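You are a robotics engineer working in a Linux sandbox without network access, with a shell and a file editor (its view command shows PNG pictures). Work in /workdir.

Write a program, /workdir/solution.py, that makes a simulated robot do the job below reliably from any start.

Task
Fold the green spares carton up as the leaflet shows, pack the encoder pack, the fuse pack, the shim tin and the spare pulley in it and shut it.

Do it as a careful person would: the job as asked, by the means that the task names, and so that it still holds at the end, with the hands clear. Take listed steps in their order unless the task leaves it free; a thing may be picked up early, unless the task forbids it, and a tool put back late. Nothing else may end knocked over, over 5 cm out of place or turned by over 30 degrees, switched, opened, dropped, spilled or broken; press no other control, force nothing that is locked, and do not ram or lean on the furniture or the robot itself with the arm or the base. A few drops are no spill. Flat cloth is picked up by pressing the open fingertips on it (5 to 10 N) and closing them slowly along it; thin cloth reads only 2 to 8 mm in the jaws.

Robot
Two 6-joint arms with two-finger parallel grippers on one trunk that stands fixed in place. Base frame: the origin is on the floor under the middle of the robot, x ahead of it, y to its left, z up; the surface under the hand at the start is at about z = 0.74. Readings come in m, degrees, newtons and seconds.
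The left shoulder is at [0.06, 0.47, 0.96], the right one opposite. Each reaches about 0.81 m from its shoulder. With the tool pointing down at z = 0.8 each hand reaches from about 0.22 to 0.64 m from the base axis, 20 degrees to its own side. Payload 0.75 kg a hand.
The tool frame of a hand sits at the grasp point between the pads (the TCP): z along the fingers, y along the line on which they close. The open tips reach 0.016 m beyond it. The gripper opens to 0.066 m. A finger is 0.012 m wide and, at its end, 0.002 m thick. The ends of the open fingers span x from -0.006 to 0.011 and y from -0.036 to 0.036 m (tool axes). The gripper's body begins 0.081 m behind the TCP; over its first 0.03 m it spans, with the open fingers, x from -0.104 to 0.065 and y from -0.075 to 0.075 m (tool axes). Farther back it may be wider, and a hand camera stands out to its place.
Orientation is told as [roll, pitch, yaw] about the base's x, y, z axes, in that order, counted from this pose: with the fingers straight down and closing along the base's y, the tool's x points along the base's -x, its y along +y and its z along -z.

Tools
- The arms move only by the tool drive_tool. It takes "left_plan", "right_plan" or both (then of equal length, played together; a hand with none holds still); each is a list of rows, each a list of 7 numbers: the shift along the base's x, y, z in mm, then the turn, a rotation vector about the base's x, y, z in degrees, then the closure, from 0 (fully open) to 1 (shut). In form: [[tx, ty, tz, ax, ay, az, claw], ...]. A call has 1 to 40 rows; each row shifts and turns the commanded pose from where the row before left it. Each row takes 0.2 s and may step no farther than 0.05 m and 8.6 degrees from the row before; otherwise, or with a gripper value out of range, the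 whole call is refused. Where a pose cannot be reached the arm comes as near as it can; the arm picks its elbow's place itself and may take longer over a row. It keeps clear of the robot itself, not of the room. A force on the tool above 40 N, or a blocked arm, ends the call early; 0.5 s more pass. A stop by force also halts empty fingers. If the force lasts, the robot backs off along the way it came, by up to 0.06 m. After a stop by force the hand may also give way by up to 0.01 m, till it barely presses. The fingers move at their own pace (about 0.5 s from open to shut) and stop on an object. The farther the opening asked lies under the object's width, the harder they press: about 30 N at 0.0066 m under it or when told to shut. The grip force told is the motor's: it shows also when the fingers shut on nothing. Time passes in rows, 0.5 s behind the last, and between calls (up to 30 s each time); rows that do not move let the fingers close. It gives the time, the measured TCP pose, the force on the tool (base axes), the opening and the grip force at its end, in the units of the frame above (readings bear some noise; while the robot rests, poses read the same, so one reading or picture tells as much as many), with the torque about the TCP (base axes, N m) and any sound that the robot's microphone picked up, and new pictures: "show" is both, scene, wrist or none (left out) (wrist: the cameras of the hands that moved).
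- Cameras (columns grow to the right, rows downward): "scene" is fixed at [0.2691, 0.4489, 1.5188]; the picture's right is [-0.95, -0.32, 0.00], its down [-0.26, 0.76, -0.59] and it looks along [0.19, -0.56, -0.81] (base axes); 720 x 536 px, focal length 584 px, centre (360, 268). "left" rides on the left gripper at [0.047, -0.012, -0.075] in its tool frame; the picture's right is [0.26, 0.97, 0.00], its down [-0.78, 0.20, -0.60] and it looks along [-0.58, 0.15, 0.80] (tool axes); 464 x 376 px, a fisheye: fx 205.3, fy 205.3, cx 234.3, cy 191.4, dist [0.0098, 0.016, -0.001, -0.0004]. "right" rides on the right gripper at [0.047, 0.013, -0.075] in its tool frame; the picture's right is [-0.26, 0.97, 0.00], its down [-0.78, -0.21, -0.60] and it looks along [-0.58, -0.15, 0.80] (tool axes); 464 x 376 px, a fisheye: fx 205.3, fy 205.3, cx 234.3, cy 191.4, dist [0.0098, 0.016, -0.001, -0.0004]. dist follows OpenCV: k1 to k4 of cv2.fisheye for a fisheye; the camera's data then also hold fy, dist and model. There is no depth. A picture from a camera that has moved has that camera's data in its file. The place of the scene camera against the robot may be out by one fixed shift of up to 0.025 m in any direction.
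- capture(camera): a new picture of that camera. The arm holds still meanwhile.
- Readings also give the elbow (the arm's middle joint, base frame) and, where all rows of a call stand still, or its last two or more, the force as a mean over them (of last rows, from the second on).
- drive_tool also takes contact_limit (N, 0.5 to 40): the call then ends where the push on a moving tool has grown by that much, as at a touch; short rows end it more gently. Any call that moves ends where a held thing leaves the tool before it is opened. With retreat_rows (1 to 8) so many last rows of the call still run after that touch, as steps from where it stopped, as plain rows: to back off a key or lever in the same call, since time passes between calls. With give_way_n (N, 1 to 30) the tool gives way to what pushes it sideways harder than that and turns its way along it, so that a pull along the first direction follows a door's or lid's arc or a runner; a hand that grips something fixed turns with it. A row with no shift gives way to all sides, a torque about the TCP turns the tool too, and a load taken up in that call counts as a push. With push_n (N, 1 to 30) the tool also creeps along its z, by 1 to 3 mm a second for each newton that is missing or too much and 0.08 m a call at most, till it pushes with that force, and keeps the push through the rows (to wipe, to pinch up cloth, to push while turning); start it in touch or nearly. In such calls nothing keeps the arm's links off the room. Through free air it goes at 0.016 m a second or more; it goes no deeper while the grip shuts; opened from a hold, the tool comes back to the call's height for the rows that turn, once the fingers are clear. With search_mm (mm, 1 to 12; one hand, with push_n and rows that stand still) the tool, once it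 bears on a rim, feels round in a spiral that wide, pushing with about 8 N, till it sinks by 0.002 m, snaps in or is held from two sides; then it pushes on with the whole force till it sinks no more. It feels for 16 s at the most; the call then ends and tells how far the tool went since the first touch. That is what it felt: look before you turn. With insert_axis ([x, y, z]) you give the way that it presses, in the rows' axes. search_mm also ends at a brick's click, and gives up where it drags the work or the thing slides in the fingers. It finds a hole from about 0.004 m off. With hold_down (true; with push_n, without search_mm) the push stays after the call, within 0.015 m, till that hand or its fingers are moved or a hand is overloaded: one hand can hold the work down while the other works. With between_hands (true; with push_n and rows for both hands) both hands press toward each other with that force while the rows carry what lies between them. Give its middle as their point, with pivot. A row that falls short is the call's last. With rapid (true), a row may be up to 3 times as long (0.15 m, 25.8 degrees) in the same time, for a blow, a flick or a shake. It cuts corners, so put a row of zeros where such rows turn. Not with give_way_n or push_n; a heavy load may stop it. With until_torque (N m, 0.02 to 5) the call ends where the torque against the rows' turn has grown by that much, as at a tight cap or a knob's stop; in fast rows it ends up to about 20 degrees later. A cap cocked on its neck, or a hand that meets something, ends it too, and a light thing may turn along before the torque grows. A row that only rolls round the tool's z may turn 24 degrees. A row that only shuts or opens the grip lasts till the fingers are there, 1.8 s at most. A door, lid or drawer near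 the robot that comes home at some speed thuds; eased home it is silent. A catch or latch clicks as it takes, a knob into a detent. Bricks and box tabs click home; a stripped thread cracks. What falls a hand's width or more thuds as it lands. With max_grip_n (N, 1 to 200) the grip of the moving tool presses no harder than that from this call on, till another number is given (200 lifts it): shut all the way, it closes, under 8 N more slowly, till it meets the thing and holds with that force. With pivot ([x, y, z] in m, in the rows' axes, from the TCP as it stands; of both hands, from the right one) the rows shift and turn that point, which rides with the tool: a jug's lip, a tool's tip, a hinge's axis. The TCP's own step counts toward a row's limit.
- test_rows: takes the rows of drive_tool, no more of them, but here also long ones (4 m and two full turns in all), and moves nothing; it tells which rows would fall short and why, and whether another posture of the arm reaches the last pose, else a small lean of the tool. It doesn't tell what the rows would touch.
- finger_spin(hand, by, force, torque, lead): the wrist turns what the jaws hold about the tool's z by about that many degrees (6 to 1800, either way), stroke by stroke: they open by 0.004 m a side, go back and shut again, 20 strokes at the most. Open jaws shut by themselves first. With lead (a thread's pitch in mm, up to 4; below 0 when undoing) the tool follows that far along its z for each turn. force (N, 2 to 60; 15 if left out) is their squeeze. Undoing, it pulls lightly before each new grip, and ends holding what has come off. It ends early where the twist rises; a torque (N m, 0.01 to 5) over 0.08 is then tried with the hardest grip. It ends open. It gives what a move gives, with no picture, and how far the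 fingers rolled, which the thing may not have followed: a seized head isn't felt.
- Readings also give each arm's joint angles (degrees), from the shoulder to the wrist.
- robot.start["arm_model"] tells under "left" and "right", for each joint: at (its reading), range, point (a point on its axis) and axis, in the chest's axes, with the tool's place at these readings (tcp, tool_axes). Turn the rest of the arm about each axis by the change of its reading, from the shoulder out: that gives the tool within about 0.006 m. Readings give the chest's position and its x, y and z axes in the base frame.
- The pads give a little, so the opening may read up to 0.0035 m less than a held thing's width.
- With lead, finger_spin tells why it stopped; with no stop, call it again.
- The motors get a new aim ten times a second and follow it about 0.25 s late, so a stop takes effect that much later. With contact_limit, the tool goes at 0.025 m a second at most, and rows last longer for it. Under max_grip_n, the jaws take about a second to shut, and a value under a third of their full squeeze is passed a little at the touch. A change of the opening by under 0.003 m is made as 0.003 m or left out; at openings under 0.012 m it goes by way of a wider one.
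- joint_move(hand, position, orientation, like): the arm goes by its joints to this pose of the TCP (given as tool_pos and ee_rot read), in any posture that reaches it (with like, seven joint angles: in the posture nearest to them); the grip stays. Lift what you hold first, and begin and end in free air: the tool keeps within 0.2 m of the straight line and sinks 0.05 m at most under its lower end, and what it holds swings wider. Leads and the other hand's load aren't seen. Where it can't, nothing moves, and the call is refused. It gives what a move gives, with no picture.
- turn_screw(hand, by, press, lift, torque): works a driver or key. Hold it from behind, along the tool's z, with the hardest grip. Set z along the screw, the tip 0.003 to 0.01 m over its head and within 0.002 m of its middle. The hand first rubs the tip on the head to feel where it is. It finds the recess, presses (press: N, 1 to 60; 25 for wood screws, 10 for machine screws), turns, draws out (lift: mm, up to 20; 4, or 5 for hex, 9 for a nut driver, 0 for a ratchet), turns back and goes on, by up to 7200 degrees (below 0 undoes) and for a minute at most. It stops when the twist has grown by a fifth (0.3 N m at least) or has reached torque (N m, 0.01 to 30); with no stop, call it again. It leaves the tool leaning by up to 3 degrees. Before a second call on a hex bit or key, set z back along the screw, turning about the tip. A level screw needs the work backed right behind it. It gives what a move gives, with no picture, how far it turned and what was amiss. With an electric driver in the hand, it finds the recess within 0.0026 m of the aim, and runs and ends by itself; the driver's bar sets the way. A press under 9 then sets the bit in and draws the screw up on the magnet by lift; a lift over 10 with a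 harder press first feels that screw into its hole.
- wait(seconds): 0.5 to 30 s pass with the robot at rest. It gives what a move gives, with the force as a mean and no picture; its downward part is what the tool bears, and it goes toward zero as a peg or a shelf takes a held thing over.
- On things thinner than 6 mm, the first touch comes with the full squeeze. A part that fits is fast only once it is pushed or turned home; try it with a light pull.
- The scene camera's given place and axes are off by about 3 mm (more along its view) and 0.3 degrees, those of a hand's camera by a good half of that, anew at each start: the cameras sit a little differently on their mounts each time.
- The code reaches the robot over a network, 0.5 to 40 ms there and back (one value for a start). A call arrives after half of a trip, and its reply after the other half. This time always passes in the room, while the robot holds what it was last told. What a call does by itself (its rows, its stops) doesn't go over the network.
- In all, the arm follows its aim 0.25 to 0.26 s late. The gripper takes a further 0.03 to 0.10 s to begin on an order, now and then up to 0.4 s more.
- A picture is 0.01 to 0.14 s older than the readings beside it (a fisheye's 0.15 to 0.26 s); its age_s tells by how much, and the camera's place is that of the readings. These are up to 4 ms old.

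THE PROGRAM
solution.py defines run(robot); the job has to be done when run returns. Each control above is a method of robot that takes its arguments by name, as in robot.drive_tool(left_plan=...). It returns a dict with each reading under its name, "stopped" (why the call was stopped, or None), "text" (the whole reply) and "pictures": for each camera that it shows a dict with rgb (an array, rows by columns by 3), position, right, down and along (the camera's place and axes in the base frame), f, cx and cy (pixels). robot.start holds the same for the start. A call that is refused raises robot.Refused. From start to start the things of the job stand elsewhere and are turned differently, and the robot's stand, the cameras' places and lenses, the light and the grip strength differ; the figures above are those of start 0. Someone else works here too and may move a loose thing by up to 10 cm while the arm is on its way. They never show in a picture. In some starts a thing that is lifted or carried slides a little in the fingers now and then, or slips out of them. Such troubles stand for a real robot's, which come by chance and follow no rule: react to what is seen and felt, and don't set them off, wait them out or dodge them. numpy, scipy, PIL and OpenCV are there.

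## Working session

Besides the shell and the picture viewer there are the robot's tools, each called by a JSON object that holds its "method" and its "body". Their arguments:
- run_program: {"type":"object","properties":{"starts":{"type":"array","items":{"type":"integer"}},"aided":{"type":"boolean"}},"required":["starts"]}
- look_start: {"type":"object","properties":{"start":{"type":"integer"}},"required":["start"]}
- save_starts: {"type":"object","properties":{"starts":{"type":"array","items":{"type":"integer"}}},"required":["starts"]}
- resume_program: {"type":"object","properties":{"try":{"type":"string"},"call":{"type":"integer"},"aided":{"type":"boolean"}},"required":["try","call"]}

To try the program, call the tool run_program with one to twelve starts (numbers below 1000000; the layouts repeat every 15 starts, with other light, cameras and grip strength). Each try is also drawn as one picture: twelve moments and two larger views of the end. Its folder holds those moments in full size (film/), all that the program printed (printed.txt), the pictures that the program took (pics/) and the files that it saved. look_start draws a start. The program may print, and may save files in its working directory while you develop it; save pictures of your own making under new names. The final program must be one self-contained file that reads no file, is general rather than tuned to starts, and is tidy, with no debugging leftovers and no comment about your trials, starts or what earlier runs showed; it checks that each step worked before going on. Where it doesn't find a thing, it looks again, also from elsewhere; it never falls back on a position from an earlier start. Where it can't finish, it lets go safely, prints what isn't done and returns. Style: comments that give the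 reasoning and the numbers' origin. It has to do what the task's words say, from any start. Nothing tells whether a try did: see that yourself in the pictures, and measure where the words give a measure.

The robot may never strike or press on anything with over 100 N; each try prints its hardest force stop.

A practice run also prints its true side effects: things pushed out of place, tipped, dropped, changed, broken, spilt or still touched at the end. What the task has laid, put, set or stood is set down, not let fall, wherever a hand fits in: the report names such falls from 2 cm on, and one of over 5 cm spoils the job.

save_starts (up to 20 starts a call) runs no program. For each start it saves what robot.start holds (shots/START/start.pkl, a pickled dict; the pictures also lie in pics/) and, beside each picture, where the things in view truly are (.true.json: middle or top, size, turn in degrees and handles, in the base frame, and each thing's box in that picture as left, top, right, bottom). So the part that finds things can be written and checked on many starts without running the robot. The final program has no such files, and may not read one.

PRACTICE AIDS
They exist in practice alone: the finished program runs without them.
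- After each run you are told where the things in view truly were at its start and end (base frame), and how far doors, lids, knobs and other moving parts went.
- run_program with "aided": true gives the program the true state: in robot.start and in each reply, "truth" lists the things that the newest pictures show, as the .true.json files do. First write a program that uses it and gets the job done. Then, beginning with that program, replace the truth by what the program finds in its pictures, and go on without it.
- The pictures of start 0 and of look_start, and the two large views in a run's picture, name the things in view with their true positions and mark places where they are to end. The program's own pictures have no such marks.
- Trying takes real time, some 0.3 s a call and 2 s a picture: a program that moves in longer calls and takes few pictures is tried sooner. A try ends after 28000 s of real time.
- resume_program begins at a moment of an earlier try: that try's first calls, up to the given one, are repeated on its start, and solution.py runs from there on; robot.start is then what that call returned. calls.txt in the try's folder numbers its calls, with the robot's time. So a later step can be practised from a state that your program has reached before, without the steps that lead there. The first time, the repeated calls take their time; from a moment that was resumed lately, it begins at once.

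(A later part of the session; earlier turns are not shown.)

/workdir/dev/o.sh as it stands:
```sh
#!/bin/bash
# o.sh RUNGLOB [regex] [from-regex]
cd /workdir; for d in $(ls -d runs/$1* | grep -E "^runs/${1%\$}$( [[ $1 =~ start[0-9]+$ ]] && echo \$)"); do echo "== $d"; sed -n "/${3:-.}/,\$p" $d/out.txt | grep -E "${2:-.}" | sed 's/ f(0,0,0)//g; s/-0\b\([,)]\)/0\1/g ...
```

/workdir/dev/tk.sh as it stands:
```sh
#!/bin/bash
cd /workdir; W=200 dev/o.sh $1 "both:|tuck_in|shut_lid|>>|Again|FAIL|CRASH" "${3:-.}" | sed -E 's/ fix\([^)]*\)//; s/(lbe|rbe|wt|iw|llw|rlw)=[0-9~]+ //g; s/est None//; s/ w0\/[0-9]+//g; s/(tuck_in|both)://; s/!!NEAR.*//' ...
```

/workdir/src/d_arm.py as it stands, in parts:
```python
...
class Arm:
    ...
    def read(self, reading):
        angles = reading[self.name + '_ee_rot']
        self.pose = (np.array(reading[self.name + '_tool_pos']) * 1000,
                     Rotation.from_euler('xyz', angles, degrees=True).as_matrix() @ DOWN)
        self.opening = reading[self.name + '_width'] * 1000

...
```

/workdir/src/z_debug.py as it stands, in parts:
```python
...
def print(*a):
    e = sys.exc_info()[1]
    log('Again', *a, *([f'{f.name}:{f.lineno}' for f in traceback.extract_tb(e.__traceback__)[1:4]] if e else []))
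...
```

{"method": "run_program", "body": {"starts": [1,2,3,5,7,8], "aided": true}}

```text
start 1: the program ran to its end; ended at 868 s after 489 calls; force stops 1, the hardest at 40 N; side effects: kit box lid is still touched; picture: runs/071_start1/film.png
truly, at the start (base frame, m): green spares carton middle [0.362, 0.058, 0.741], turned -95.0 degrees; encoder pack middle [0.614, 0.195, 0.749], turned 67.0 degrees; green spares carton inside top [0.363, 0.057, 0.743], turned -95.0 degrees; fuse pack middle [0.483, -0.164, 0.749], turned -27.0 degrees; shim tin middle [0.281, -0.13, 0.749], turned 125.0 degrees; spare pulley middle [0.265, 0.32, 0.748], turned 142.0 degrees; green spares carton right side middle [0.352, -0.055, 0.741], turned to 0.0 degrees (shut 90.0, open 0.0); green spares carton right front ear middle [0.267, -0.048, 0.741], turned to -0.0 degrees (shut 90.0, open 0.0); green spares carton right back ear middle [0.435, -0.062, 0.741], turned to 0.0 degrees (shut 90.0, open 0.0); green spares carton left side middle [0.371, 0.17, 0.741], turned to 0.0 degrees (shut 90.0, open 0.0); green spares carton front wall middle [0.279, 0.064, 0.741], turned to -0.0 degrees (shut 90.0, open 0.0); green spares carton back wall middle [0.445, 0.051, 0.741], turned to -0.0 degrees (shut 90.0, open 0.0); green spares carton left front ear middle [0.286, 0.177, 0.741], turned to -0.0 degrees (shut 90.0, open 0.0); green spares carton wall top middle [0.254, 0.066, 0.741], turned to -0.0 degrees (shut 90.0, open 0.0); green spares carton right lid wing middle [0.517, -0.058, 0.741], turned to 0.0 degrees (shut 90.0, open 0.0); green spares carton left back ear middle [0.453, 0.163, 0.741], turned to 0.0 degrees (shut 90.0, open 0.0)
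truly, at the end (base frame, m): green spares carton middle [0.384, -0.125, 0.753], turned 0.0 degrees; encoder pack middle [0.605, 0.248, 0.749], turned 0.0 degrees; green spares carton inside top [0.384, -0.123, 0.754], turned 0.0 degrees; shim tin middle [0.282, -0.251, 0.749], turned 125.0 degrees; spare pulley middle [0.265, 0.32, 0.748], turned 142.0 degrees; green spares carton lid middle [0.383, 0.035, 0.746], turned to -0.3 degrees (shut 90.0, open 0.0); green spares carton lid flap middle [0.382, 0.104, 0.76], turned to 37.2 degrees (shut 90.0, open 0.0); green spares carton left lid wing middle [0.298, 0.036, 0.762], turned to 96.8 degrees (shut 90.0, open 0.0); green spares carton right lid wing middle [0.469, 0.037, 0.762], turned to 94.2 degrees (shut 90.0, open 0.0); green spares carton back wall middle [0.383, -0.043, 0.743], turned to 13.9 degrees (shut 90.0, open 0.0); green spares carton left back ear middle [0.317, -0.064, 0.762], turned to 88.8 degrees (shut 90.0, open 0.0); green spares carton right back ear middle [0.45, -0.065, 0.763], turned to 93.1 degrees (shut 90.0, open 0.0); green spares carton left side middle [0.293, -0.122, 0.774], turned to 91.8 degrees (shut 90.0, open 0.0); green spares carton right side middle [0.474, -0.121, 0.774], turned to 91.7 degrees (shut 90.0, open 0.0); green spares carton inner wall middle [0.384, -0.175, 0.785], turned to 92.5 degrees (shut 90.0, open 0.0); green spares carton wall top middle [0.384, -0.175, 0.807], turned to 86.5 degrees (shut 90.0, open 0.0)
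truly, parts that move: green spares carton right side turns from 90 (shut) to 0 (open) degrees: 0 at the start, 0 to 160.4 on the way, 91.7 at the end; green spares carton right front ear turns from 90 (shut) to 0 (open) degrees: -0 at the start, -77.9 to 140.3 on the way, 89.6 at the end; green spares carton right back ear turns from 90 (shut) to 0 (open) degrees: 0 at the start, -77.8 to 163.2 on the way, 93.1 at the end; green spares carton left side turns from 90 (shut) to 0 (open) degrees: 0 at the start, 0 to 160.1 on the way, 91.8 at the end; green spares carton front wall turns from 90 (shut) to 0 (open) degrees: -0 at the start, -0 to 90.7 on the way, 89.3 at the end; green spares carton back wall turns from 90 (shut) to 0 (open) degrees: -0 at the start, -0.1 to 15.1 on the way, 13.9 at the end; green spares carton left front ear turns from 90 (shut) to 0 (open) degrees: -0 at the start, -77 to 139.6 on the way, 89.6 at the end; green spares carton wall top turns from 90 (shut) to 0 (open) degrees: -0 at the start, -0 to 98.4 on the way, 86.5 at the end

start 2: the program ran to its end; ended at 585 s after 333 calls; force stops 1, the hardest at 48 N; side effects: none; picture: runs/071_start2/film.png
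truly, at the start (base frame, m): green spares carton middle [0.37, -0.052, 0.741], turned -86.0 degrees; encoder pack middle [0.397, 0.135, 0.749], turned 176.0 degrees; green spares carton inside top [0.372, -0.052, 0.743], turned -86.0 degrees; fuse pack middle [0.46, -0.243, 0.749], turned -32.0 degrees; shim tin middle [0.376, -0.342, 0.749], turned 111.0 degrees; spare pulley middle [0.28, 0.263, 0.748], turned -37.0 degrees; green spares carton right side middle [0.377, -0.165, 0.741], turned to 0.0 degrees (shut 90.0, open 0.0); scrap tray middle [0.505, -0.37, 0.754], turned -90.0 degrees; roller bearing middle [0.455, -0.53, 0.937], turned -90.0 degrees; green spares carton right back ear middle [0.46, -0.159, 0.741], turned to 0.0 degrees (shut 90.0, open 0.0); roller spacer middle [0.455, -0.53, 0.92], turned -90.0 degrees; green wheel middle [0.455, -0.53, 0.901], turned -90.0 degrees; roller spacer middle [0.455, -0.53, 0.882], turned -90.0 degrees; green spares carton right front ear middle [0.292, -0.17, 0.741], turned to -0.0 degrees (shut 90.0, open 0.0); orange wheel middle [0.455, -0.53, 0.863], turned -90.0 degrees; green spares carton left side middle [0.362, 0.061, 0.741], turned to 0.0 degrees (shut 90.0, open 0.0)
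truly, at the end (base frame, m): green spares carton middle [0.461, 0.049, 0.748], turned -100.0 degrees; encoder pack middle [0.567, 0.25, 0.749], turned 179.0 degrees; green spares carton inside top [0.463, 0.049, 0.75], turned -100.0 degrees; fuse pack middle [0.46, -0.243, 0.749], turned -32.0 degrees; shim tin middle [0.376, -0.342, 0.749], turned 111.0 degrees; spare pulley middle [0.28, 0.263, 0.748], turned -37.0 degrees; green spares carton wall top middle [0.366, 0.066, 0.77], turned to 54.3 degrees (shut 90.0, open 0.0); green spares carton inner wall middle [0.384, 0.063, 0.783], turned to 62.5 degrees (shut 90.0, open 0.0); green spares carton front wall middle [0.383, 0.063, 0.754], turned to 40.8 degrees (shut 90.0, open 0.0); green spares carton right side middle [0.442, -0.041, 0.769], turned to 90.3 degrees (shut 90.0, open 0.0); green spares carton left side middle [0.475, 0.139, 0.769], turned to 90.3 degrees (shut 90.0, open 0.0); yellow tray middle [0.405, 0.27, 0.752], turned -180.0 degrees; green spares carton right back ear middle [0.504, -0.027, 0.775], turned to 88.9 degrees (shut 90.0, open 0.0); green spares carton left back ear middle [0.53, 0.104, 0.775], turned to 85.5 degrees (shut 90.0, open 0.0); green spares carton back wall middle [0.542, 0.034, 0.757], turned to 1.5 degrees (shut 90.0, open 0.0); green spares carton lid middle [0.618, 0.02, 0.769], turned to 2.2 degrees (shut 90.0, open 0.0)
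truly, parts that move: green spares carton right side turns from 90 (shut) to 0 (open) degrees: 0 at the start, 0 to 160.6 on the way, 90.3 at the end; green spares carton right back ear turns from 90 (shut) to 0 (open) degrees: 0 at the start, -78.6 to 157 on the way, 88.9 at the end; green spares carton right front ear turns from 90 (shut) to 0 (open) degrees: -0 at the start, -78.6 to 141.7 on the way, 86.5 at the end; green spares carton left side turns from 90 (shut) to 0 (open) degrees: 0 at the start, 0 to 160.4 on the way, 90.3 at the end; green spares carton front wall turns from 90 (shut) to 0 (open) degrees: -0 at the start, -0 to 90.7 on the way, 40.8 at the end; green spares carton left back ear turns from 90 (shut) to 0 (open) degrees: 0 at the start, -77.8 to 152.9 on the way, 85.5 at the end; green spares carton left front ear turns from 90 (shut) to 0 (open) degrees: -0 at the start, -77.9 to 142.3 on the way, 86.5 at the end; green spares carton wall top turns from 90 (shut) to 0 (open) degrees: -0 at the start, -0 to 98.4 on the way, 54.3 at the end

start 3: the program ran to its end; ended at 1099 s after 628 calls; force stops 0; side effects: none; picture: runs/071_start3/film.png
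truly, at the start (base frame, m): green spares carton middle [0.353, 0.015, 0.741], turned -92.0 degrees; encoder pack middle [0.292, 0.222, 0.749], turned 142.0 degrees; green spares carton inside top [0.355, 0.015, 0.743], turned -92.0 degrees; fuse pack middle [0.49, -0.204, 0.749], turned 100.0 degrees; shim tin middle [0.343, -0.16, 0.749], turned -18.0 degrees; spare pulley middle [0.528, 0.197, 0.748], turned -132.0 degrees; green spares carton right side middle [0.349, -0.098, 0.741], turned to 0.0 degrees (shut 90.0, open 0.0); green spares carton right back ear middle [0.431, -0.101, 0.741], turned to 0.0 degrees (shut 90.0, open 0.0); green spares carton right front ear middle [0.263, -0.094, 0.741], turned to -0.0 degrees (shut 90.0, open 0.0); green spares carton right lid wing middle [0.513, -0.094, 0.741], turned to 0.0 degrees (shut 90.0, open 0.0); green spares carton back wall middle [0.436, 0.012, 0.741], turned to -0.0 degrees (shut 90.0, open 0.0); green spares carton left side middle [0.358, 0.128, 0.741], turned to 0.0 degrees (shut 90.0, open 0.0); green spares carton left front ear middle [0.272, 0.131, 0.741], turned to -0.0 degrees (shut 90.0, open 0.0); green spares carton lid middle [0.514, 0.008, 0.741], turned to -0.0 degrees (shut 90.0, open 0.0); green spares carton front wall middle [0.27, 0.018, 0.741], turned to -0.0 degrees (shut 90.0, open 0.0); scrap tray middle [0.505, -0.32, 0.754], turned -90.0 degrees
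truly, at the end (base frame, m): green spares carton inside top [0.394, -0.023, 0.743], turned -1.0 degrees; green spares carton wall top middle [0.393, -0.083, 0.785], turned to 83.5 degrees (shut 90.0, open 0.0); green spares carton front wall middle [0.393, -0.087, 0.763], turned to 89.4 degrees (shut 90.0, open 0.0); yellow tray middle [0.405, 0.32, 0.752], turned -180.0 degrees; green spares carton lid flap middle [0.393, -0.075, 0.766], turned to 85.9 degrees (shut 90.0, open 0.0); green spares carton back wall middle [0.396, 0.038, 0.763], turned to 87.1 degrees (shut 90.0, open 0.0); scrap tray middle [0.505, -0.32, 0.754], turned -90.0 degrees; green spares carton lid middle [0.394, -0.018, 0.784], turned to 93.6 degrees (shut 90.0, open 0.0); green spares carton right side middle [0.485, -0.027, 0.763], turned to 91.5 degrees (shut 90.0, open 0.0); green spares carton left lid wing middle [0.309, -0.018, 0.768], turned to 95.3 degrees (shut 90.0, open 0.0); green spares carton left side middle [0.303, -0.023, 0.763], turned to 91.7 degrees (shut 90.0, open 0.0); green wheel middle [0.455, -0.48, 0.901], turned -90.0 degrees; roller spacer middle [0.455, -0.48, 0.92], turned -90.0 degrees; roller spacer middle [0.455, -0.48, 0.882], turned -90.0 degrees; roller bearing middle [0.455, -0.48, 0.937], turned -90.0 degrees; orange wheel middle [0.455, -0.48, 0.863], turned -90.0 degrees
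truly, parts that move: green spares carton right side turns from 90 (shut) to 0 (open) degrees: 0 at the start, 0 to 159.8 on the way, 91.5 at the end; green spares carton right back ear turns from 90 (shut) to 0 (open) degrees: 0 at the start, -75.1 to 156.9 on the way, 89.8 at the end; green spares carton right front ear turns from 90 (shut) to 0 (open) degrees: -0 at the start, -75.1 to 139.7 on the way, 89.6 at the end; green spares carton right lid wing turns from 90 (shut) to 0 (open) degrees: 0 at the start, 0 to 165.6 on the way, 97.3 at the end; green spares carton back wall turns from 90 (shut) to 0 (open) degrees: -0 at the start, -0.3 to 90.6 on the way, 87.1 at the end; green spares carton left side turns from 90 (shut) to 0 (open) degrees: 0 at the start, 0 to 160.7 on the way, 91.7 at the end; green spares carton left front ear turns from 90 (shut) to 0 (open) degrees: -0 at the start, -78.9 to 141 on the way, 89.6 at the end; green spares carton lid turns from 90 (shut) to 0 (open) degrees: -0 at the start, -0.1 to 94.4 on the way, 93.6 at the end

start 5: the program ran to its end; ended at 1191 s after 732 calls; force stops 0; side effects: none; picture: runs/071_start5/film.png
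truly, at the start (base frame, m): green spares carton middle [0.387, 0.055, 0.741], turned -110.0 degrees; encoder pack middle [0.444, 0.228, 0.749], turned -24.0 degrees; green spares carton inside top [0.389, 0.055, 0.743], turned -110.0 degrees; fuse pack middle [0.524, -0.185, 0.749], turned 56.0 degrees; shim tin middle [0.347, -0.206, 0.749], turned -114.0 degrees; spare pulley middle [0.584, 0.209, 0.748], turned -45.0 degrees; green spares carton left front ear middle [0.345, 0.19, 0.741], turned to -0.0 degrees (shut 90.0, open 0.0); green spares carton left side middle [0.425, 0.162, 0.741], turned to 0.0 degrees (shut 90.0, open 0.0); yellow tray middle [0.405, 0.32, 0.752], turned -180.0 degrees; green spares carton front wall middle [0.309, 0.083, 0.741], turned to -0.0 degrees (shut 90.0, open 0.0); green spares carton wall top middle [0.285, 0.092, 0.741], turned to -0.0 degrees (shut 90.0, open 0.0); green spares carton inner wall middle [0.262, 0.1, 0.741], turned to 0.0 degrees (shut 90.0, open 0.0); green spares carton left back ear middle [0.503, 0.134, 0.741], turned to 0.0 degrees (shut 90.0, open 0.0); green spares carton right side middle [0.349, -0.051, 0.741], turned to 0.0 degrees (shut 90.0, open 0.0); green spares carton right back ear middle [0.427, -0.079, 0.741], turned to 0.0 degrees (shut 90.0, open 0.0); green spares carton right front ear middle [0.269, -0.023, 0.741], turned to -0.0 degrees (shut 90.0, open 0.0)
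truly, at the end (base frame, m): green spares carton middle [0.395, -0.023, 0.741], turned -3.0 degrees; green spares carton wall top middle [0.392, -0.081, 0.785], turned to 85.0 degrees (shut 90.0, open 0.0); green spares carton lid flap middle [0.392, -0.072, 0.778], turned to 90.0 degrees (shut 90.0, open 0.0); green spares carton front wall middle [0.392, -0.084, 0.763], turned to 89.3 degrees (shut 90.0, open 0.0); yellow tray middle [0.405, 0.32, 0.752], turned -180.0 degrees; scrap tray middle [0.505, -0.32, 0.754], turned -90.0 degrees; green spares carton lid middle [0.395, -0.015, 0.79], turned to 87.8 degrees (shut 90.0, open 0.0); green spares carton back wall middle [0.398, 0.04, 0.763], turned to 86.5 degrees (shut 90.0, open 0.0); green spares carton right side middle [0.486, -0.027, 0.763], turned to 91.7 degrees (shut 90.0, open 0.0); green spares carton left lid wing middle [0.309, -0.015, 0.775], turned to 94.9 degrees (shut 90.0, open 0.0); green spares carton left side middle [0.304, -0.018, 0.763], turned to 91.7 degrees (shut 90.0, open 0.0); green wheel middle [0.455, -0.48, 0.901], turned -90.0 degrees; roller spacer middle [0.455, -0.48, 0.882], turned -90.0 degrees; orange wheel middle [0.455, -0.48, 0.863], turned -90.0 degrees; roller spacer middle [0.455, -0.48, 0.845], turned -90.0 degrees; green wheel middle [0.455, -0.48, 0.826], turned -90.0 degrees
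truly, parts that move: green spares carton left front ear turns from 90 (shut) to 0 (open) degrees: -0 at the start, -77.5 to 142.3 on the way, 89.6 at the end; green spares carton left side turns from 90 (shut) to 0 (open) degrees: 0 at the start, 0 to 160.3 on the way, 91.7 at the end; green spares carton front wall turns from 90 (shut) to 0 (open) degrees: -0 at the start, -0 to 90.7 on the way, 89.3 at the end; green spares carton wall top turns from 90 (shut) to 0 (open) degrees: -0 at the start, -0 to 98.5 on the way, 85 at the end; green spares carton inner wall turns from 90 (shut) to 0 (open) degrees: 0 at the start, 0 to 109 on the way, 94 at the end; green spares carton left back ear turns from 90 (shut) to 0 (open) degrees: 0 at the start, -77.5 to 162.6 on the way, 89.4 at the end; green spares carton right side turns from 90 (shut) to 0 (open) degrees: 0 at the start, 0 to 160.2 on the way, 91.7 at the end; green spares carton right back ear turns from 90 (shut) to 0 (open) degrees: 0 at the start, -77.2 to 160.6 on the way, 89.4 at the end

start 7: the program ran to its end; ended at 1200 s after 695 calls; force stops 0; side effects: none; picture: runs/071_start7/film.png
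truly, at the start (base frame, m): green spares carton middle [0.378, 0.119, 0.741], turned -90.0 degrees; encoder pack middle [0.292, 0.309, 0.749], turned -34.0 degrees; green spares carton inside top [0.38, 0.119, 0.743], turned -90.0 degrees; fuse pack middle [0.341, -0.165, 0.749], turned 42.0 degrees; shim tin middle [0.561, -0.067, 0.749], turned 93.0 degrees; spare pulley middle [0.551, 0.32, 0.748], turned 26.0 degrees; green spares carton right side middle [0.379, 0.006, 0.741], turned to 0.0 degrees (shut 90.0, open 0.0); green spares carton right front ear middle [0.293, 0.005, 0.741], turned to -0.0 degrees (shut 90.0, open 0.0); green spares carton right back ear middle [0.461, 0.006, 0.741], turned to 0.0 degrees (shut 90.0, open 0.0); green spares carton front wall middle [0.295, 0.118, 0.741], turned to -0.0 degrees (shut 90.0, open 0.0); green spares carton left side middle [0.377, 0.232, 0.741], turned to 0.0 degrees (shut 90.0, open 0.0); yellow tray middle [0.405, 0.42, 0.752], turned -180.0 degrees; scrap tray middle [0.505, -0.22, 0.754], turned -90.0 degrees; green spares carton wall top middle [0.27, 0.118, 0.741], turned to -0.0 degrees (shut 90.0, open 0.0); green spares carton left back ear middle [0.46, 0.232, 0.741], turned to 0.0 degrees (shut 90.0, open 0.0); green spares carton inner wall middle [0.245, 0.118, 0.741], turned to 0.0 degrees (shut 90.0, open 0.0)
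truly, at the end (base frame, m): green spares carton inside top [0.38, -0.028, 0.743], turned -3.0 degrees; green spares carton wall top middle [0.377, -0.088, 0.785], turned to 82.7 degrees (shut 90.0, open 0.0); green spares carton front wall middle [0.377, -0.092, 0.763], turned to 89.4 degrees (shut 90.0, open 0.0); green spares carton inner wall middle [0.377, -0.085, 0.764], turned to 96.3 degrees (shut 90.0, open 0.0); green spares carton lid flap middle [0.377, -0.08, 0.761], turned to 83.7 degrees (shut 90.0, open 0.0); scrap tray middle [0.505, -0.22, 0.754], turned -90.0 degrees; green wheel middle [0.455, -0.38, 0.901], turned -90.0 degrees; roller spacer middle [0.455, -0.38, 0.92], turned -90.0 degrees; roller spacer middle [0.455, -0.38, 0.882], turned -90.0 degrees; roller bearing middle [0.455, -0.38, 0.937], turned -90.0 degrees; orange wheel middle [0.455, -0.38, 0.864], turned -90.0 degrees; roller thumb nut middle [0.455, -0.38, 0.95], turned -90.0 degrees; green spares carton lid middle [0.38, -0.023, 0.781], turned to 95.9 degrees (shut 90.0, open 0.0); roller spacer middle [0.455, -0.38, 0.845], turned -90.0 degrees; green wheel middle [0.455, -0.38, 0.826], turned -90.0 degrees; green spares carton right side middle [0.471, -0.035, 0.763], turned to 90.9 degrees (shut 90.0, open 0.0)
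truly, parts that move: green spares carton right side turns from 90 (shut) to 0 (open) degrees: 0 at the start, 0 to 160.6 on the way, 90.9 at the end; green spares carton right front ear turns from 90 (shut) to 0 (open) degrees: -0 at the start, -78.4 to 143.7 on the way, 89.6 at the end; green spares carton right back ear turns from 90 (shut) to 0 (open) degrees: 0 at the start, -78.4 to 160.6 on the way, 89.4 at the end; green spares carton front wall turns from 90 (shut) to 0 (open) degrees: -0 at the start, -0 to 90.7 on the way, 89.4 at the end; green spares carton left side turns from 90 (shut) to 0 (open) degrees: 0 at the start, 0 to 160.2 on the way, 91.7 at the end; green spares carton wall top turns from 90 (shut) to 0 (open) degrees: -0 at the start, -0 to 98.3 on the way, 82.7 at the end; green spares carton left back ear turns from 90 (shut) to 0 (open) degrees: 0 at the start, -77.3 to 156.2 on the way, 89.4 at the end; green spares carton inner wall turns from 90 (shut) to 0 (open) degrees: 0 at the start, 0 to 109 on the way, 96.3 at the end

start 8: the program ran to its end; ended at 1013 s after 590 calls; force stops 0; side effects: none; picture: runs/071_start8/film.png
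truly, at the start (base frame, m): green spares carton middle [0.36, 0.066, 0.741], turned -88.0 degrees; encoder pack middle [0.38, 0.245, 0.749], turned -176.0 degrees; green spares carton inside top [0.362, 0.067, 0.743], turned -88.0 degrees; fuse pack middle [0.467, -0.102, 0.749], turned 11.0 degrees; shim tin middle [0.394, -0.142, 0.749], turned -22.0 degrees; spare pulley middle [0.497, 0.239, 0.748], turned -131.0 degrees; green spares carton right side middle [0.364, -0.047, 0.741], turned to 0.0 degrees (shut 90.0, open 0.0); green spares carton right front ear middle [0.279, -0.05, 0.741], turned to -0.0 degrees (shut 90.0, open 0.0); yellow tray middle [0.405, 0.37, 0.752], turned -180.0 degrees; green spares carton right back ear middle [0.447, -0.043, 0.741], turned to 0.0 degrees (shut 90.0, open 0.0); green spares carton front wall middle [0.277, 0.063, 0.741], turned to -0.0 degrees (shut 90.0, open 0.0); green spares carton wall top middle [0.252, 0.063, 0.741], turned to -0.0 degrees (shut 90.0, open 0.0); green spares carton left back ear middle [0.439, 0.182, 0.741], turned to 0.0 degrees (shut 90.0, open 0.0); green spares carton back wall middle [0.443, 0.069, 0.741], turned to -0.0 degrees (shut 90.0, open 0.0); green spares carton inner wall middle [0.228, 0.062, 0.741], turned to 0.0 degrees (shut 90.0, open 0.0); green spares carton right lid wing middle [0.527, -0.03, 0.741], turned to 0.0 degrees (shut 90.0, open 0.0)
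truly, at the end (base frame, m): green spares carton inside top [0.387, -0.017, 0.743], turned -2.0 degrees; green spares carton wall top middle [0.385, -0.078, 0.785], turned to 83.7 degrees (shut 90.0, open 0.0); green spares carton front wall middle [0.385, -0.081, 0.763], turned to 89.3 degrees (shut 90.0, open 0.0); green spares carton lid flap middle [0.385, -0.069, 0.761], turned to 83.9 degrees (shut 90.0, open 0.0); scrap tray middle [0.505, -0.27, 0.754], turned -90.0 degrees; green spares carton back wall middle [0.39, 0.043, 0.763], turned to 87.3 degrees (shut 90.0, open 0.0); yellow tray middle [0.405, 0.37, 0.752], turned -180.0 degrees; green wheel middle [0.455, -0.43, 0.901], turned -90.0 degrees; roller spacer middle [0.455, -0.43, 0.92], turned -90.0 degrees; roller spacer middle [0.455, -0.43, 0.882], turned -90.0 degrees; green spares carton lid middle [0.387, -0.012, 0.782], turned to 95.7 degrees (shut 90.0, open 0.0); roller bearing middle [0.455, -0.43, 0.937], turned -90.0 degrees; orange wheel middle [0.455, -0.43, 0.863], turned -90.0 degrees; roller thumb nut middle [0.455, -0.43, 0.95], turned -90.0 degrees; roller spacer middle [0.455, -0.43, 0.845], turned -90.0 degrees; green wheel middle [0.455, -0.43, 0.826], turned -90.0 degrees
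truly, parts that move: green spares carton right side turns from 90 (shut) to 0 (open) degrees: 0 at the start, -0.1 to 160.7 on the way, 91.6 at the end; green spares carton right front ear turns from 90 (shut) to 0 (open) degrees: -0 at the start, -78.8 to 138.9 on the way, 89.6 at the end; green spares carton right back ear turns from 90 (shut) to 0 (open) degrees: 0 at the start, -78.7 to 155.2 on the way, 89.4 at the end; green spares carton front wall turns from 90 (shut) to 0 (open) degrees: -0 at the start, -0 to 90.7 on the way, 89.3 at the end; green spares carton wall top turns from 90 (shut) to 0 (open) degrees: -0 at the start, -0 to 99 on the way, 83.7 at the end; green spares carton left back ear turns from 90 (shut) to 0 (open) degrees: 0 at the start, -78.6 to 162 on the way, 89.4 at the end; green spares carton back wall turns from 90 (shut) to 0 (open) degrees: -0 at the start, -0.4 to 90.6 on the way, 87.3 at the end; green spares carton inner wall turns from 90 (shut) to 0 (open) degrees: 0 at the start, 0 to 109.8 on the way, 95.3 at the end
```

```bash
cd /workdir; for s in 1 2 3 5 7 8; do W=200 dev/o.sh 071_start$s "Again|FAIL|CRASH|END|packed|end\+30"; done; grep -h MARK runs/071_start[12]/out.txt | tr '\n' ';' | sed 's/MARK //g; s/call //g'
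```

```text
== runs/071_start1
Again Trying to clear a place: stopped in row 10 (right hand): the held thing left the tool; the commanded pose is now the measured one make_room:1231 lay_aside:1213 glide:915
Again Trying to fold the tuck: the tuck stands at 37 degrees only fold_tuck:1768 check_fold:1340
Again Trying to fold the tuck: the tuck stands at 43 degrees only fold_tuck:1768 check_fold:1340
Again Trying to fold the tuck: the tuck stands at 41 degrees only fold_tuck:1768 check_fold:1340
Again Trying to fold the tuck: stopped in row 5 (left hand): the force on the tool passed its limit at 40 N (the readings are from after the stop); the commanded pose is now the measured one fold_tuck
FAIL gave up: fold the tuck 2219
END t=868 calls=489 pics=75 real=845 cpu=35 from 19:51:08
== runs/071_start2
Again Trying to fold the front wall up: stopped in row 4 (right hand): the force on the tool passed its limit at 48 N (the readings are from after the stop); the commanded pose is now the measured one
Again Trying to roll the inner wall in and lock it: the inner wall has not come to lie against the front wall lock_front:1592 roll_inner_wall:1565
Again Trying to fold the left wing: the front wall is not in the fingers fold_wing:1755 float_lid:1679 carry:1643
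Again Trying to fold the left wing: the front wall is not in the fingers fold_wing:1756 bring:1660 carry:1643
Again Trying to fold the left wing: the front wall is not in the fingers fold_wing:1756 bring:1660 carry:1643
Again Trying to fold the left wing: the front wall is not in the fingers fold_wing:1756 bring:1660 carry:1643
FAIL gave up: fold the left wing 2219
END t=585 calls=333 pics=57 real=571 cpu=32 from 19:51:08
== runs/071_start3
Again Trying to fold the right wing: the right wing stands at 48 degrees only fold_wing:1759 check_fold:1340
packed {'enc': '(-6,50,0)', 'fus': '(27,-48,0)', 'shi': '(34,1,0)', 'spa': '(-18,-8,0)'}
   >> #100 end+30 true (394,-25,89) est None  lbe=89 rbe=90 wt=84 iw=96 bw=87 l=94 llw=96 rlw=97 lf=86
END t=1099 calls=628 pics=101 real=1071 cpu=34 from 19:51:18
== runs/071_start5
packed {'enc': '(-13,49,178)', 'fus': '(26,-49,1)', 'shi': '(37,1,-1)', 'spa': '(-22,-7,0)'}
Again Trying to shut the lid: the tuck does not go behind the front wall shut_lid:1979 tuck_in:1972
   >> #130 end+30 true (395,-23,87) est None  lbe=89 rbe=89 wt=85 iw=94 bw=86 l=88 llw=95 rlw=94 lf=90
END t=1191 calls=732 pics=131 real=1179 cpu=36 from 19:51:08
== runs/071_start7
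Again Trying to clear a place: the shim tin does not get down make_room:1231 lay_aside:1214 set_down:1178
Again Trying to clear a place: stopped in row 4 (right hand): the arm was blocked (forearm on something outside); the commanded pose is now the measured one make_room:1231 lay_aside:1214 set_down:1172
Again Trying to clear a place: the shim tin does not get down make_room:1231 lay_aside:1214 set_down:1178
packed {'enc': '(-6,48,1)', 'fus': '(25,-48,2)', 'shi': '(36,1,0)', 'spa': '(-16,-7,-1)'}
   >> #131 end+30 true (380,-30,87) est None  lbe=89 rbe=89 wt=83 iw=96 bw=87 l=96 llw=93 rlw=97 lf=84
END t=1200 calls=695 pics=132 real=1173 cpu=44 from 19:51:08
== runs/071_start8
packed {'enc': '(-2,50,178)', 'fus': '(26,-48,1)', 'shi': '(35,3,1)', 'spa': '(-14,-7,0)'}
   >> #95 end+30 true (387,-19,88) est None  lbe=89 rbe=89 wt=84 iw=95 bw=87 l=96 llw=97 rlw=98 lf=84
END t=1014 calls=590 pics=96 real=1003 cpu=30 from 19:51:18
aside 42 t 68.6;out 62 t 94.9;side1 105 t 181.8;side2 132 t 231.7;ear1 153 t 273.7;ear2 174 t 315.1;front 202 t 364.3;locked 252 t 434.8;bear1 272 t 473.2;bear2 293 t 513.5;wing1 345 t 610.0;wing2 372 t 656.8;aside 19 t 28.8;out 39 t 54.2;side1 81 t 140.0;side2 108 t 189.9;ear1 130 t 232.1;ear2 151 t 273.3;front 197 t 348.3;locked 244 t 418.1;bear1 264 t 456.6;bear2 290 t 500.7;
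```

```bash
cd /workdir; dev/tk.sh 071_start5 110 "tuck_in" | python3 -c "
import sys,re
L=sys.stdin.read().split('\n'); out=[]
for l in L:
    if l.startswith('   >>') and out: out[-1]+=' |'+re.sub(r'\s+',' ',l[6:]).replace('true ','')
    else: out.append(re.sub(r'^\[\d+\] \d+ ','',l))
print('\n'.join(o[:200] for o in out))" > /tmp/o.txt; cat > dev/tk2.sh <<'E'
#!/bin/bash
cd /workdir; dev/tk.sh $1 400 "${3:-tuck_in}" | python3 -c "
import sys,re
L=sys.stdin.read().split('\n'); out=[]
for l in L:
    if l.startswith('   >>') and out: out[-1]+=' |'+re.sub(r'\s+',' ',l[6:]).replace('true ','')
    else: out.append(re.sub(r' e\([^)]*\)','',re.sub(r'^\[\d+\] \d+ ','',l)))
print('\n'.join(o[:170] for o in out[:$2]))"
E
chmod +x dev/tk2.sh; dev/tk2.sh 071_start5 62
```

```text
== runs/071_start5
R(-95,-1,91) F(0,-1,-5) w66/0  |#84 1925 r m0.84 (393,-32,88) est (-2.5,1.2,-0.0) bw=91 l=57 lf=64
R(-78,0,84) F(1,0,-5) 
R(-76,-1,82) F(-2,2,2) 
L(14,-1,66) f(4,1,-3) F(5,6,4) R(-71,0,74) F(-6,6,2)  |#85 (-3,-3,0) (0,0,0) 158 (394,-33,88) bw=91 l=68 lf=64
L(11,-4,69) f(-3,-3,-3) F(5,5,3) R(-63,0,58) f(2,-1,0) F(-5,5,4)  |#86 (-2,-2,0) (1,-1,0) 156 (395,-34,88) bw=90 l=70 lf=80
L(7,0,69) f(-4,-2,-3) F(-4,-3,-1) R(-57,1,58) f(2,0,0) F(-6,6,4)  |#87 (-1,-1,0) (0,0,0) 155 (395,-29,88) bw=89 l=71 lf=81
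L(7,0,70) f(-3,-1,-3) F(-5,-7,-3) R(-52,1,56) f(2,1,0) F(-7,6,2)  |#88 (1,0,0) (-2,1,0) 155 (395,-29,88) bw=88 l=73 lf=89
L(9,1,67) f(-2,0,-3) F(-6,-7,-3) R(-49,4,53) f(1,1,0) F(-7,5,2)  |#89 (-1,-1,0) (-3,1,0) 157 (394,-28,88) bw=85 l=78 lf=89
L(9,2,68) f(-4,-1,-3) F(-1,-3,-3) R(-47,1,54) f(3,-1,0) F(-7,5,3)  |#90 (-4,-3,0) (-1,-1,0) 157 (394,-26,89) bw=85 l=78 lf=90
L(0,-2,69) f(-7,-3,-6) F(11,8,12) R(-51,-1,50) f(2,0,0) F(-1,-2,4)  |#91 (7,3,0) (-2,0,0) 156 (397,-28,89) bw=91 l=72 lf=96
L(5,-2,67) f(4,3,-10) F(-6,-6,11) R(-50,-1,49) f(2,0,0) F(-5,2,4)  |#92 (9,6,0) (-2,0,0) 157 (397,-28,89) bw=85 l=78 lf=89
L(6,-1,67) f(6,6,-14) F(-1,-2,23) R(-50,-1,49) f(2,0,0) F(-5,2,4)  |#93 (9,8,0) (-2,0,0) 158 (397,-28,89) bw=85 l=78 lf=89
L(6,-1,67) f(6,8,-18) F(-8,-12,28) R(-50,-1,49) f(2,0,0) F(-8,7,2)  |#94 (9,9,0) (-2,0,0) 158 (397,-28,89) bw=85 l=78 lf=89
L(9,16,67) f(6,9,1) F(-5,-7,-4) R(-48,2,53) f(2,0,0) F(1,-2,-4)  |#95 (-4,-1,0) (-2,0,0) 157 (392,-26,89) bw=85 l=78 lf=88
L(1,12,72) f(-6,-1,-3) F(7,6,3) R(-48,1,54) f(2,0,0) F(-4,2,1)  |#96 (-2,-2,0) (-2,0,0) 152 (393,-25,89) bw=85 l=77 lf=87
L(3,8,71) f(-4,-2,-3) F(6,6,3) R(-46,0,56) f(0,1,0) F(-6,6,2)  |#97 (-1,-2,0) (-4,1,0) 153 (393,-23,89) bw=85 l=77 lf=85
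L(5,5,71) f(-3,-2,-3) F(-1,0,5) R(-45,0,56) f(1,0,0) F(-7,5,4)  |#98 (1,-2,0) (-3,0,0) 154 (394,-22,89) bw=85 l=77 lf=84
L(3,2,71) f(-2,-2,-6) F(10,10,15) R(-46,0,51) f(1,0,0) F(0,-2,5)  |#99 (6,1,0) (-3,0,0) 154 (396,-21,89) bw=88 l=74 lf=88
L(5,2,70) f(4,1,-10) F(1,1,22) R(-46,0,50) f(1,0,0) F(-3,0,4)  |#100 (9,2,0) (-3,0,0) 154 (396,-21,89) bw=85 l=77 lf=84
L(5,2,70) f(6,2,-14) F(0,4,26) R(-46,0,50) f(1,0,0) F(-6,5,4)  |#101 (9,4,0) (-3,0,0) 155 (396,-21,89) bw=85 l=77 lf=84
L(5,2,70) f(6,4,-18) F(-3,-1,29) R(-46,0,50) f(1,0,0) F(-7,6,4)  |#102 (9,5,0) (-3,0,0) 155 (396,-21,89) bw=85 l=77 lf=84
L(11,4,69) f(6,5,1) F(-7,-6,-3) R(-44,2,57) f(1,0,0) F(2,-3,-5)  |#103 (3,1,0) (-3,0,0) 155 (396,-21,89) bw=85 l=77 lf=84
L(11,3,69) f(1,1,-3) F(9,8,9) R(-44,0,56) f(1,0,0) F(-6,3,3)  |#104 (-2,-3,0) (-3,0,0) 156 (397,-20,89) bw=85 l=77 lf=84
L(8,0,70) f(-5,-3,-3) F(6,6,3) R(-44,1,51) f(-1,1,0) F(-8,6,3)  |#105 (-1,-2,0) (-5,1,0) 154 (397,-20,89) bw=85 l=77 lf=86
L(8,-1,70) f(-4,-2,-3) F(-2,-2,6) R(-41,-1,54) f(3,-1,0) F(-6,5,0)  |#106 (2,0,0) (-1,-1,0) 154 (397,-20,89) bw=85 l=77 lf=87
L(6,-1,71) f(-1,0,-6) F(11,8,16) R(-42,-3,52) f(3,-1,0) F(-5,0,6)  |#107 (6,3,0) (-1,-1,0) 154 (397,-20,89) bw=87 l=74 lf=91
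L(6,-1,70) f(3,3,-10) F(3,1,22) R(-43,-3,51) f(3,-1,0) F(-2,0,4)  |#108 (9,6,0) (-1,-1,0) 154 (397,-20,89) bw=87 l=75 lf=90
L(7,-1,70) f(6,6,-14) F(-4,-7,26) R(-43,-3,51) f(3,-1,0) F(-2,0,5)  |#109 (9,7,0) (-1,-1,0) 155 (397,-20,89) bw=85 l=77 lf=87
L(7,-1,70) f(6,7,-18) F(-4,-7,30) R(-43,-2,51) f(3,-1,0) F(-2,-2,4)  |#110 (9,9,0) (-1,-1,0) 155 (397,-20,89) bw=85 l=77 lf=87
L(13,9,69) f(6,9,1) F(-4,-6,-2) R(-40,0,58) f(3,-1,0) F(0,0,-5)  |#111 (-2,1,0) (-1,-1,0) 155 (396,-19,89) bw=85 l=77 lf=87
Again Trying to shut the lid: the tuck does not go behind the front wall shut_lid:1979 1972 |#114 get_behind_lid:1872 l m0.92 (396,-19,89) est (1.1,-5.1,-0.3) bw=51~45 l=
R(-96,2,93) F(0,1,-7) w66/0  |#116 1925 r m0.71 (396,-18,89) est (1.5,-3.3,-1.1) bw=83~89 l=70 lf=65~69
R(-77,-1,60) F(-5,6,2) 
L(19,0,63) f(7,3,-3) F(1,2,-2) R(-70,0,62) F(-6,6,1)  |#117 (-6,-5,0) (0,0,0) 162 (396,-18,89) bw=83 l=68 lf=65
L(9,-6,73) f(-7,-5,-3) F(-1,-2,-3) R(-62,1,54) f(1,0,0) F(-4,4,3)  |#118 (-1,-1,0) (0,0,0) 152 (398,-25,87) bw=83 l=62 lf=65
L(10,-2,69) f(-2,-1,-3) F(0,-3,0) R(-62,3,57) f(0,1,0) F(-2,1,-6)  |#119 (-1,-1,0) (-2,1,0) 156 (397,-25,87) bw=82 l=66 lf=63
L(10,-3,69) f(-4,-1,-3) F(6,-1,9) R(-57,1,52) f(5,-1,0) F(-12,8,0)  |#120 (-2,-1,0) (1,-1,0) 155 (398,-25,88) bw=81 l=65 lf=76
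L(11,-3,69) f(-4,-1,-3) F(9,4,8) R(-47,-3,56) f(8,-4,0) F(-11,6,0)  |#121 (-2,-1,0) (4,-4,0) 155 (399,-25,88) bw=81 l=65 lf=96
L(11,-2,69) f(-5,-1,-3) F(6,-1,4) R(-47,-2,56) f(6,-2,0) F(-3,-1,1)  |#122 (-3,-1,0) (2,-2,0) 155 (398,-26,88) bw=81 l=65 lf=98
L(3,-2,66) f(-6,-1,-6) F(10,6,9) R(-51,-1,46) f(3,0,0) F(-2,-2,0)  |#123 (2,3,0) (-1,0,0) 159 (398,-26,88) bw=87 l=64 lf=104
L(4,-1,61) f(-1,3,-6) F(2,-2,9) R(-50,1,45) f(3,0,0) F(2,-5,-7)  |#124 (4,4,0) (-1,0,0) 164 (397,-26,87) bw=84 l=72 lf=105
L(4,2,52) f(1,4,-6) F(3,0,8) R(-49,4,45) f(3,0,0) F(1,-5,-7)  |#125 (1,2,0) (-1,0,0) 174 (395,-24,87) bw=85 l=80 lf=108
L(4,3,43) f(0,0,-6) F(5,5,5) R(-77,0,54) F(6,-7,-5)  |#126 (394,-22,87) bw=87 l=88 lf=90
[1134] shut_lid:1981 L(3,3,43) f(0,0,-8) F(5,5,14)  |#127 (395,-22,87) bw=87 l=87 lf=91
[1146] shut_lid:1984 L(3,-1,70) F(-1,0,-6) 
[1148] shut_lid:1986 L(112,2,121) F(-5,-7,-3) w66/0 R(-118,-2,91) F(5,-6,-5) w66/0  |#128 shut_lid:1988 r m0.89 (395,-23,87) est (2.0,0.8,-0.6) bw=86 l=88 lf=90 |#129 end
```

```bash
cd /workdir; cat dev/o.sh; W=175 dev/o.sh 071_start1 "." "MARK wing2" | sed -E 's/(lbe|rbe|wt|iw|llw|rlw)=[0-9~]+ //g; s/ fix\([^)]*\)//' | sed -n 12,42p
```

```text
#!/bin/bash
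# o.sh RUNGLOB [regex] [from-regex]
cd /workdir; for d in $(ls -d runs/$1* | grep -E "^runs/${1%\$}$( [[ $1 =~ start[0-9]+$ ]] && echo \$)"); do echo "== $d"; sed -n "/${3:-.}/,\$p" $d/out.txt | grep -E "${2:-.}" | sed 's/ f(0,0,0)//g; s/-0\b\([,)]\)/0\1/g' | cut -c1-${W:-260}; done
[679] bring:1663 R(-91,-12,149) e(0.2,-0.5,-0.7) F(3,-8,-2) w66/0 
[681] fold_flap:1735 L(293,0,20) e(0.8,-0.3,-2.3) F(4,6,4) w40/0 
   >> #56 fold_flap:1735 l m0.85 true (383,-111,90) est (-0.1,-0.4,-0.7)  bw=14 rlw=94
[685] lower_lid:1712 R(166,-1,57) e(-0.4,-1.2,1.5) F(1,0,2) w50/0 
   >> #57 lower_lid:1712 r m0.90 true (383,-111,90) est (-0.2,-0.3,-0.6)  bw=14 rlw=94
[687] lower_lid:1713 R(169,1,14) e(-0.3,0.5,1.4) F(-7,5,4) w50/0 
[688] fold_flap:1737 L(270,1,9) e(0.2,1.2,0.3) F(3,4,4) w40/0 
[689] fold_flap:1738 L(255,-7,4) e(11.2,-6.9,2.0) F(18,13,18) w40/0 
[690] press_down:1244 R(170,0,13) e(0.1,0.1,1.0) F(-7,6,3) w50/0 
[692] press_down:1245 R(171,-1,7) e(0.8,-0.8,3.5) f(0,0,-6) F(-11,6,16) w50/0 
[693] press_down:1249 R(171,-1,7) e(-0.1,0.2,0.0) f(0,0,-20) F(3,-1,18) w50/0 
[694] fold_flap:1740 L(235,-10,33) e(2.5,-9.6,9.9) f(-8,0,5) F(12,3,3) w40/1 
[695] fold_flap:1743 L(204,13,35) e(-20.3,13.0,8.5) f(-9,0,2) F(5,6,4) w40/0 R(169,-1,6) e(-1.7,-0.0,-0.3) f(4,0,-20) F(0,-4,20) w50/0 
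[696] fold_flap:1743 L(210,5,28) e(-6.5,5.0,0.8) f(-4,-1,-2) F(4,6,4) w40/0 R(169,-1,6) e(-1.8,-0.0,-0.3) f(4,0,-20) F(-2,-2,19) w50/0 
[697] fold_flap:1743 L(208,-1,26) e(-0.2,-0.3,-0.4) f(-2,-1,-1) F(5,6,3) w40/0 R(169,-1,6) e(-1.7,-0.0,-0.3) f(4,-1,-20) F(-1,-2,21) w50/0 
[698] fold_flap:1743 L(209,0,25) e(0.5,0.1,-1.0) f(-1,-1,-1) F(-1,-4,-3) w40/0 R(169,-1,6) e(-1.7,-0.1,-0.3) f(5,-2,-20) F(-4,1,22) w50/0 
[709] fold_flap:1745 L(235,-2,24) e(1.2,-1.9,1.5) F(-1,-2,0) w40/0 
[711] fold_flap:1746 L(263,0,105) e(0.1,0.0,0.6) F(-5,-6,-4) w40/0 
[714] fold_flap:1748 R(162,-1,47) e(-1.4,-0.0,-4.6) F(10,-7,-6) w50/0 
[718] fold_flap:1749 R(-89,-13,151) e(-0.5,0.1,0.6) F(3,-7,-2) w66/0 
[720] fold_tuck:1767 L(255,0,90) e(-0.3,-0.5,-0.2) F(6,6,0) w66/0 
   >> #58 fold_tuck:1768 l m0.86 true (384,-113,90) est (-0.8,4.2,0.1)  bw=14 lf=33~37
Again Trying to fold the tuck: the tuck stands at 37 degrees only fold_tuck:1768 check_fold:1340
[721] clear_hands:2036 L(249,-3,91) e(-0.4,-0.4,0.6) F(-1,-2,0) w66/0 R(-92,-11,150) e(-0.0,0.2,-0.1) F(2,-3,1) w66/0 
[724] clear_hands:2043 L(269,-3,160) e(-0.6,0.2,1.0) F(-1,-1,-4) w66/0 
[726] clear_hands:2043 R(-127,-11,210) e(-0.3,0.4,-1.1) F(1,-2,-5) w66/0 
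[728] survey:1041 L(349,190,243) e(-0.5,0.1,2.6) F(0,1,-5) w66/0 R(348,-189,239) e(-1.6,1.2,-1.4) F(-6,-5,-2) w66/0 
[732] work_from:1293 L(308,-9,150) e(0.6,-0.5,-0.3) F(0,-1,4) w66/0 R(-93,-8,148) e(-1.0,-0.1,-2.2) F(0,-1,3) w66/0 
[734] fold_flap:1735 L(293,2,20) e(0.7,1.8,-1.8) F(3,6,3) w40/0 
   >> #61 fold_flap:1735 l m0.86 true (384,-113,90) est (1.5,2.5,-0.0)  bw=14 lf=33
[738] lower_lid:1712 R(166,0,55) e(0.1,0.4,-0.4) F(0,1,2) w50/0 
```

```bash
cd /workdir; W=150 dev/o.sh 071_start1 "fold_flap:17(3[5-9]|4[03])|press_down|lower_lid|tuck|Again" "^\[734\]" | sed -E 's/(lbe|rbe|wt|iw|llw|rlw)=[0-9~]+ //g; s/ R\(.* w50.*R\(/ R(/' | sed -E 's/(w40\/[0-9]+) R.*/\1/' | cut -c1-135 | head -48; python3 dev/mont.py 071_start1 56,57,58,61 2 520
```

```text
== runs/071_start1
[734] fold_flap:1735 L(293,2,20) e(0.7,1.8,-1.8) F(3,6,3) w40/0 
   >> #61 fold_flap:1735 l m0.86 fix(1.4,1.0,-0.4,1.5,-1.5,-0.1) true (384,-113,90) est (1.5,2.5,-0.0)  bw=14 lf=33
[738] lower_lid:1712 R(166,0,55) e(0.1,0.4,-0.4) F(0,1,2) w50/0 
   >> #62 lower_lid:1712 r m0.90 fix(2.1,-0.2,0.4,-0.3,0.1,1.8) true (384,-113,90) est (1.4,2.4,-0.0)  bw=14 lf=33
[740] lower_lid:1713 R(169,-1,14) e(-0.1,-0.9,1.3) F(-7,6,3) w50/0 
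[741] fold_flap:1737 L(269,1,9) e(-0.8,1.4,0.1) F(3,5,4) w40/0 
[742] fold_flap:1738 L(253,-6,4) e(9.5,-6.0,2.0) F(15,11,16) w40/0 
[744] press_down:1244 R(170,-1,13) e(-0.3,-0.9,1.2) F(-8,6,3) w50/0 
[745] press_down:1245 R(169,0,6) e(-1.0,0.2,3.1) f(0,0,-6) F(-12,7,16) w50/0 
[746] press_down:1249 R(169,0,6) e(-0.3,0.2,-0.2) f(0,0,-20) F(3,-1,16) w50/0 
[748] fold_flap:1740 L(219,2,30) e(-13.2,2.1,6.9) f(-8,0,5) F(3,0,-6) w40/2 
[749] fold_flap:1743 L(218,3,31) e(-8.5,3.0,4.3) f(-9,0,2) F(3,-1,-6) w40/2
[750] fold_flap:1743 L(212,3,30) e(-6.0,2.9,2.9) f(-6,0,0) F(8,5,4) w40/1
[750] fold_flap:1743 L(211,1,24) e(0.9,1.3,-2.1) f(-4,0,-2) F(9,7,4) w40/2
[751] fold_flap:1743 L(210,2,24) e(-0.1,1.8,-1.9) f(-4,0,-1) F(4,0,-5) w40/2
[773] fold_tuck:1767 L(255,0,91) e(0.3,0.1,1.0) F(5,7,0) w66/0 
   >> #63 fold_tuck:1768 l m0.91 fix(0.5,4.6,1.7,0.0,-2.0,-0.4) true (383,-129,89) est (2.8,7.7,-0.4)  bw=14 lf=40
Again Trying to fold the tuck: the tuck stands at 43 degrees only fold_tuck:1768 check_fold:1340
[787] fold_flap:1735 L(293,1,21) e(0.9,0.9,-0.7) F(4,5,4) w40/0 
   >> #66 fold_flap:1735 l m0.87 fix(1.9,0.9,-0.3,1.5,-1.6,0.2) true (383,-129,89) est (1.9,3.2,-0.5)  bw=14 lf=40~36
[791] lower_lid:1712 R(165,2,56) e(-0.6,1.9,-0.7) F(0,0,2) w50/0 
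   >> #67 lower_lid:1712 r m0.90 fix(2.0,1.5,1.2,0.2,-0.0,1.9) true (383,-129,89) est (1.9,3.1,-0.6)  bw=14 lf=40
[793] lower_lid:1713 R(170,-1,14) e(0.4,-1.5,0.4) F(-8,5,4) w50/0 
[794] fold_flap:1737 L(268,-1,10) e(-2.1,-0.8,0.8) F(1,3,3) w40/0 
[795] fold_flap:1737 L(268,-1,9) e(-1.7,-1.2,0.1) F(-2,-2,2) w40/0 
[796] fold_flap:1737 L(272,2,7) e(1.6,2.3,-1.9) F(-1,-1,0) w40/0 
[798] fold_flap:1738 L(253,-5,4) e(9.1,-4.9,2.0) F(12,10,12) w40/0 
[799] press_down:1244 R(171,-2,13) e(1.1,-2.0,0.7) F(-7,5,4) w50/0 
[800] press_down:1245 R(170,-1,7) e(0.2,-1.5,4.1) f(0,0,-6) F(-5,1,16) w50/0 
[802] press_down:1249 R(170,-1,7) e(-0.2,0.0,-0.1) f(0,0,-20) F(10,-7,18) w50/0 
[803] fold_flap:1740 L(212,9,33) e(-20.3,8.6,9.5) f(-8,0,5) F(0,2,-5) w40/0 
[804] fold_flap:1743 L(208,14,32) e(-18.1,13.7,5.6) f(-9,0,2) F(1,3,2) w40/0
[805] fold_flap:1743 L(211,4,31) e(-7.5,4.2,3.6) f(-5,-1,-1) F(3,6,3) w40/0
[806] fold_flap:1743 L(210,0,25) e(-0.2,-0.1,-1.0) f(-3,-2,-3) F(4,5,4) w40/0
[806] fold_flap:1743 L(210,0,25) e(0.3,-0.5,-1.4) f(-2,-1,-2) F(-3,-5,-6) w40/0
[829] fold_tuck:1767 L(255,2,91) e(0.0,1.5,0.5) F(6,7,1) w66/0 
   >> #68 fold_tuck:1768 l m0.90 fix(0.8,5.3,2.2,0.2,-2.2,-0.2) true (381,-147,87) est (4.2,9.8,0.1)  bw=14 lf=37
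Again Trying to fold the tuck: the tuck stands at 41 degrees only fold_tuck:1768 check_fold:1340
[858] fold_flap:1735 L(294,2,21) e(1.9,2.2,-0.6) F(3,4,3) w40/0 
   >> #73 fold_flap:1735 l m0.90 fix(0.7,3.2,0.8,1.5,-1.2,-0.4) true (384,-115,91) est (0.8,-0.1,-0.4)  bw=14 lf=37
[862] lower_lid:1712 R(166,-1,56) e(-0.1,-0.9,0.9) F(0,0,2) w50/0 
   >> #74 lower_lid:1712 r m0.90 fix(1.6,-2.6,0.7,-0.3,0.1,2.0) true (384,-115,91) est (0.8,0.1,-0.5)  bw=14 lf=37
[864] lower_lid:1713 R(169,0,13) e(-0.9,0.4,-0.4) F(-8,5,4) w50/0 
[865] fold_flap:1737 L(270,2,7) e(0.5,1.6,-1.7) F(3,4,3) w40/0 
[866] fold_flap:1737 L(270,0,8) e(0.1,0.1,-0.9) F(2,2,-3) w40/0 
[868] fold_flap:1738 L(257,-6,5) e(0.0,0.0,0.0) F(-2,-4,-2) w40/0 STOP stopped in row 5 (left hand): the force on the tool passed its l
Again Trying to fold the tuck: stopped in row 5 (left hand): the force on the tool passed its limit at 40 N (the readings are from afte
```

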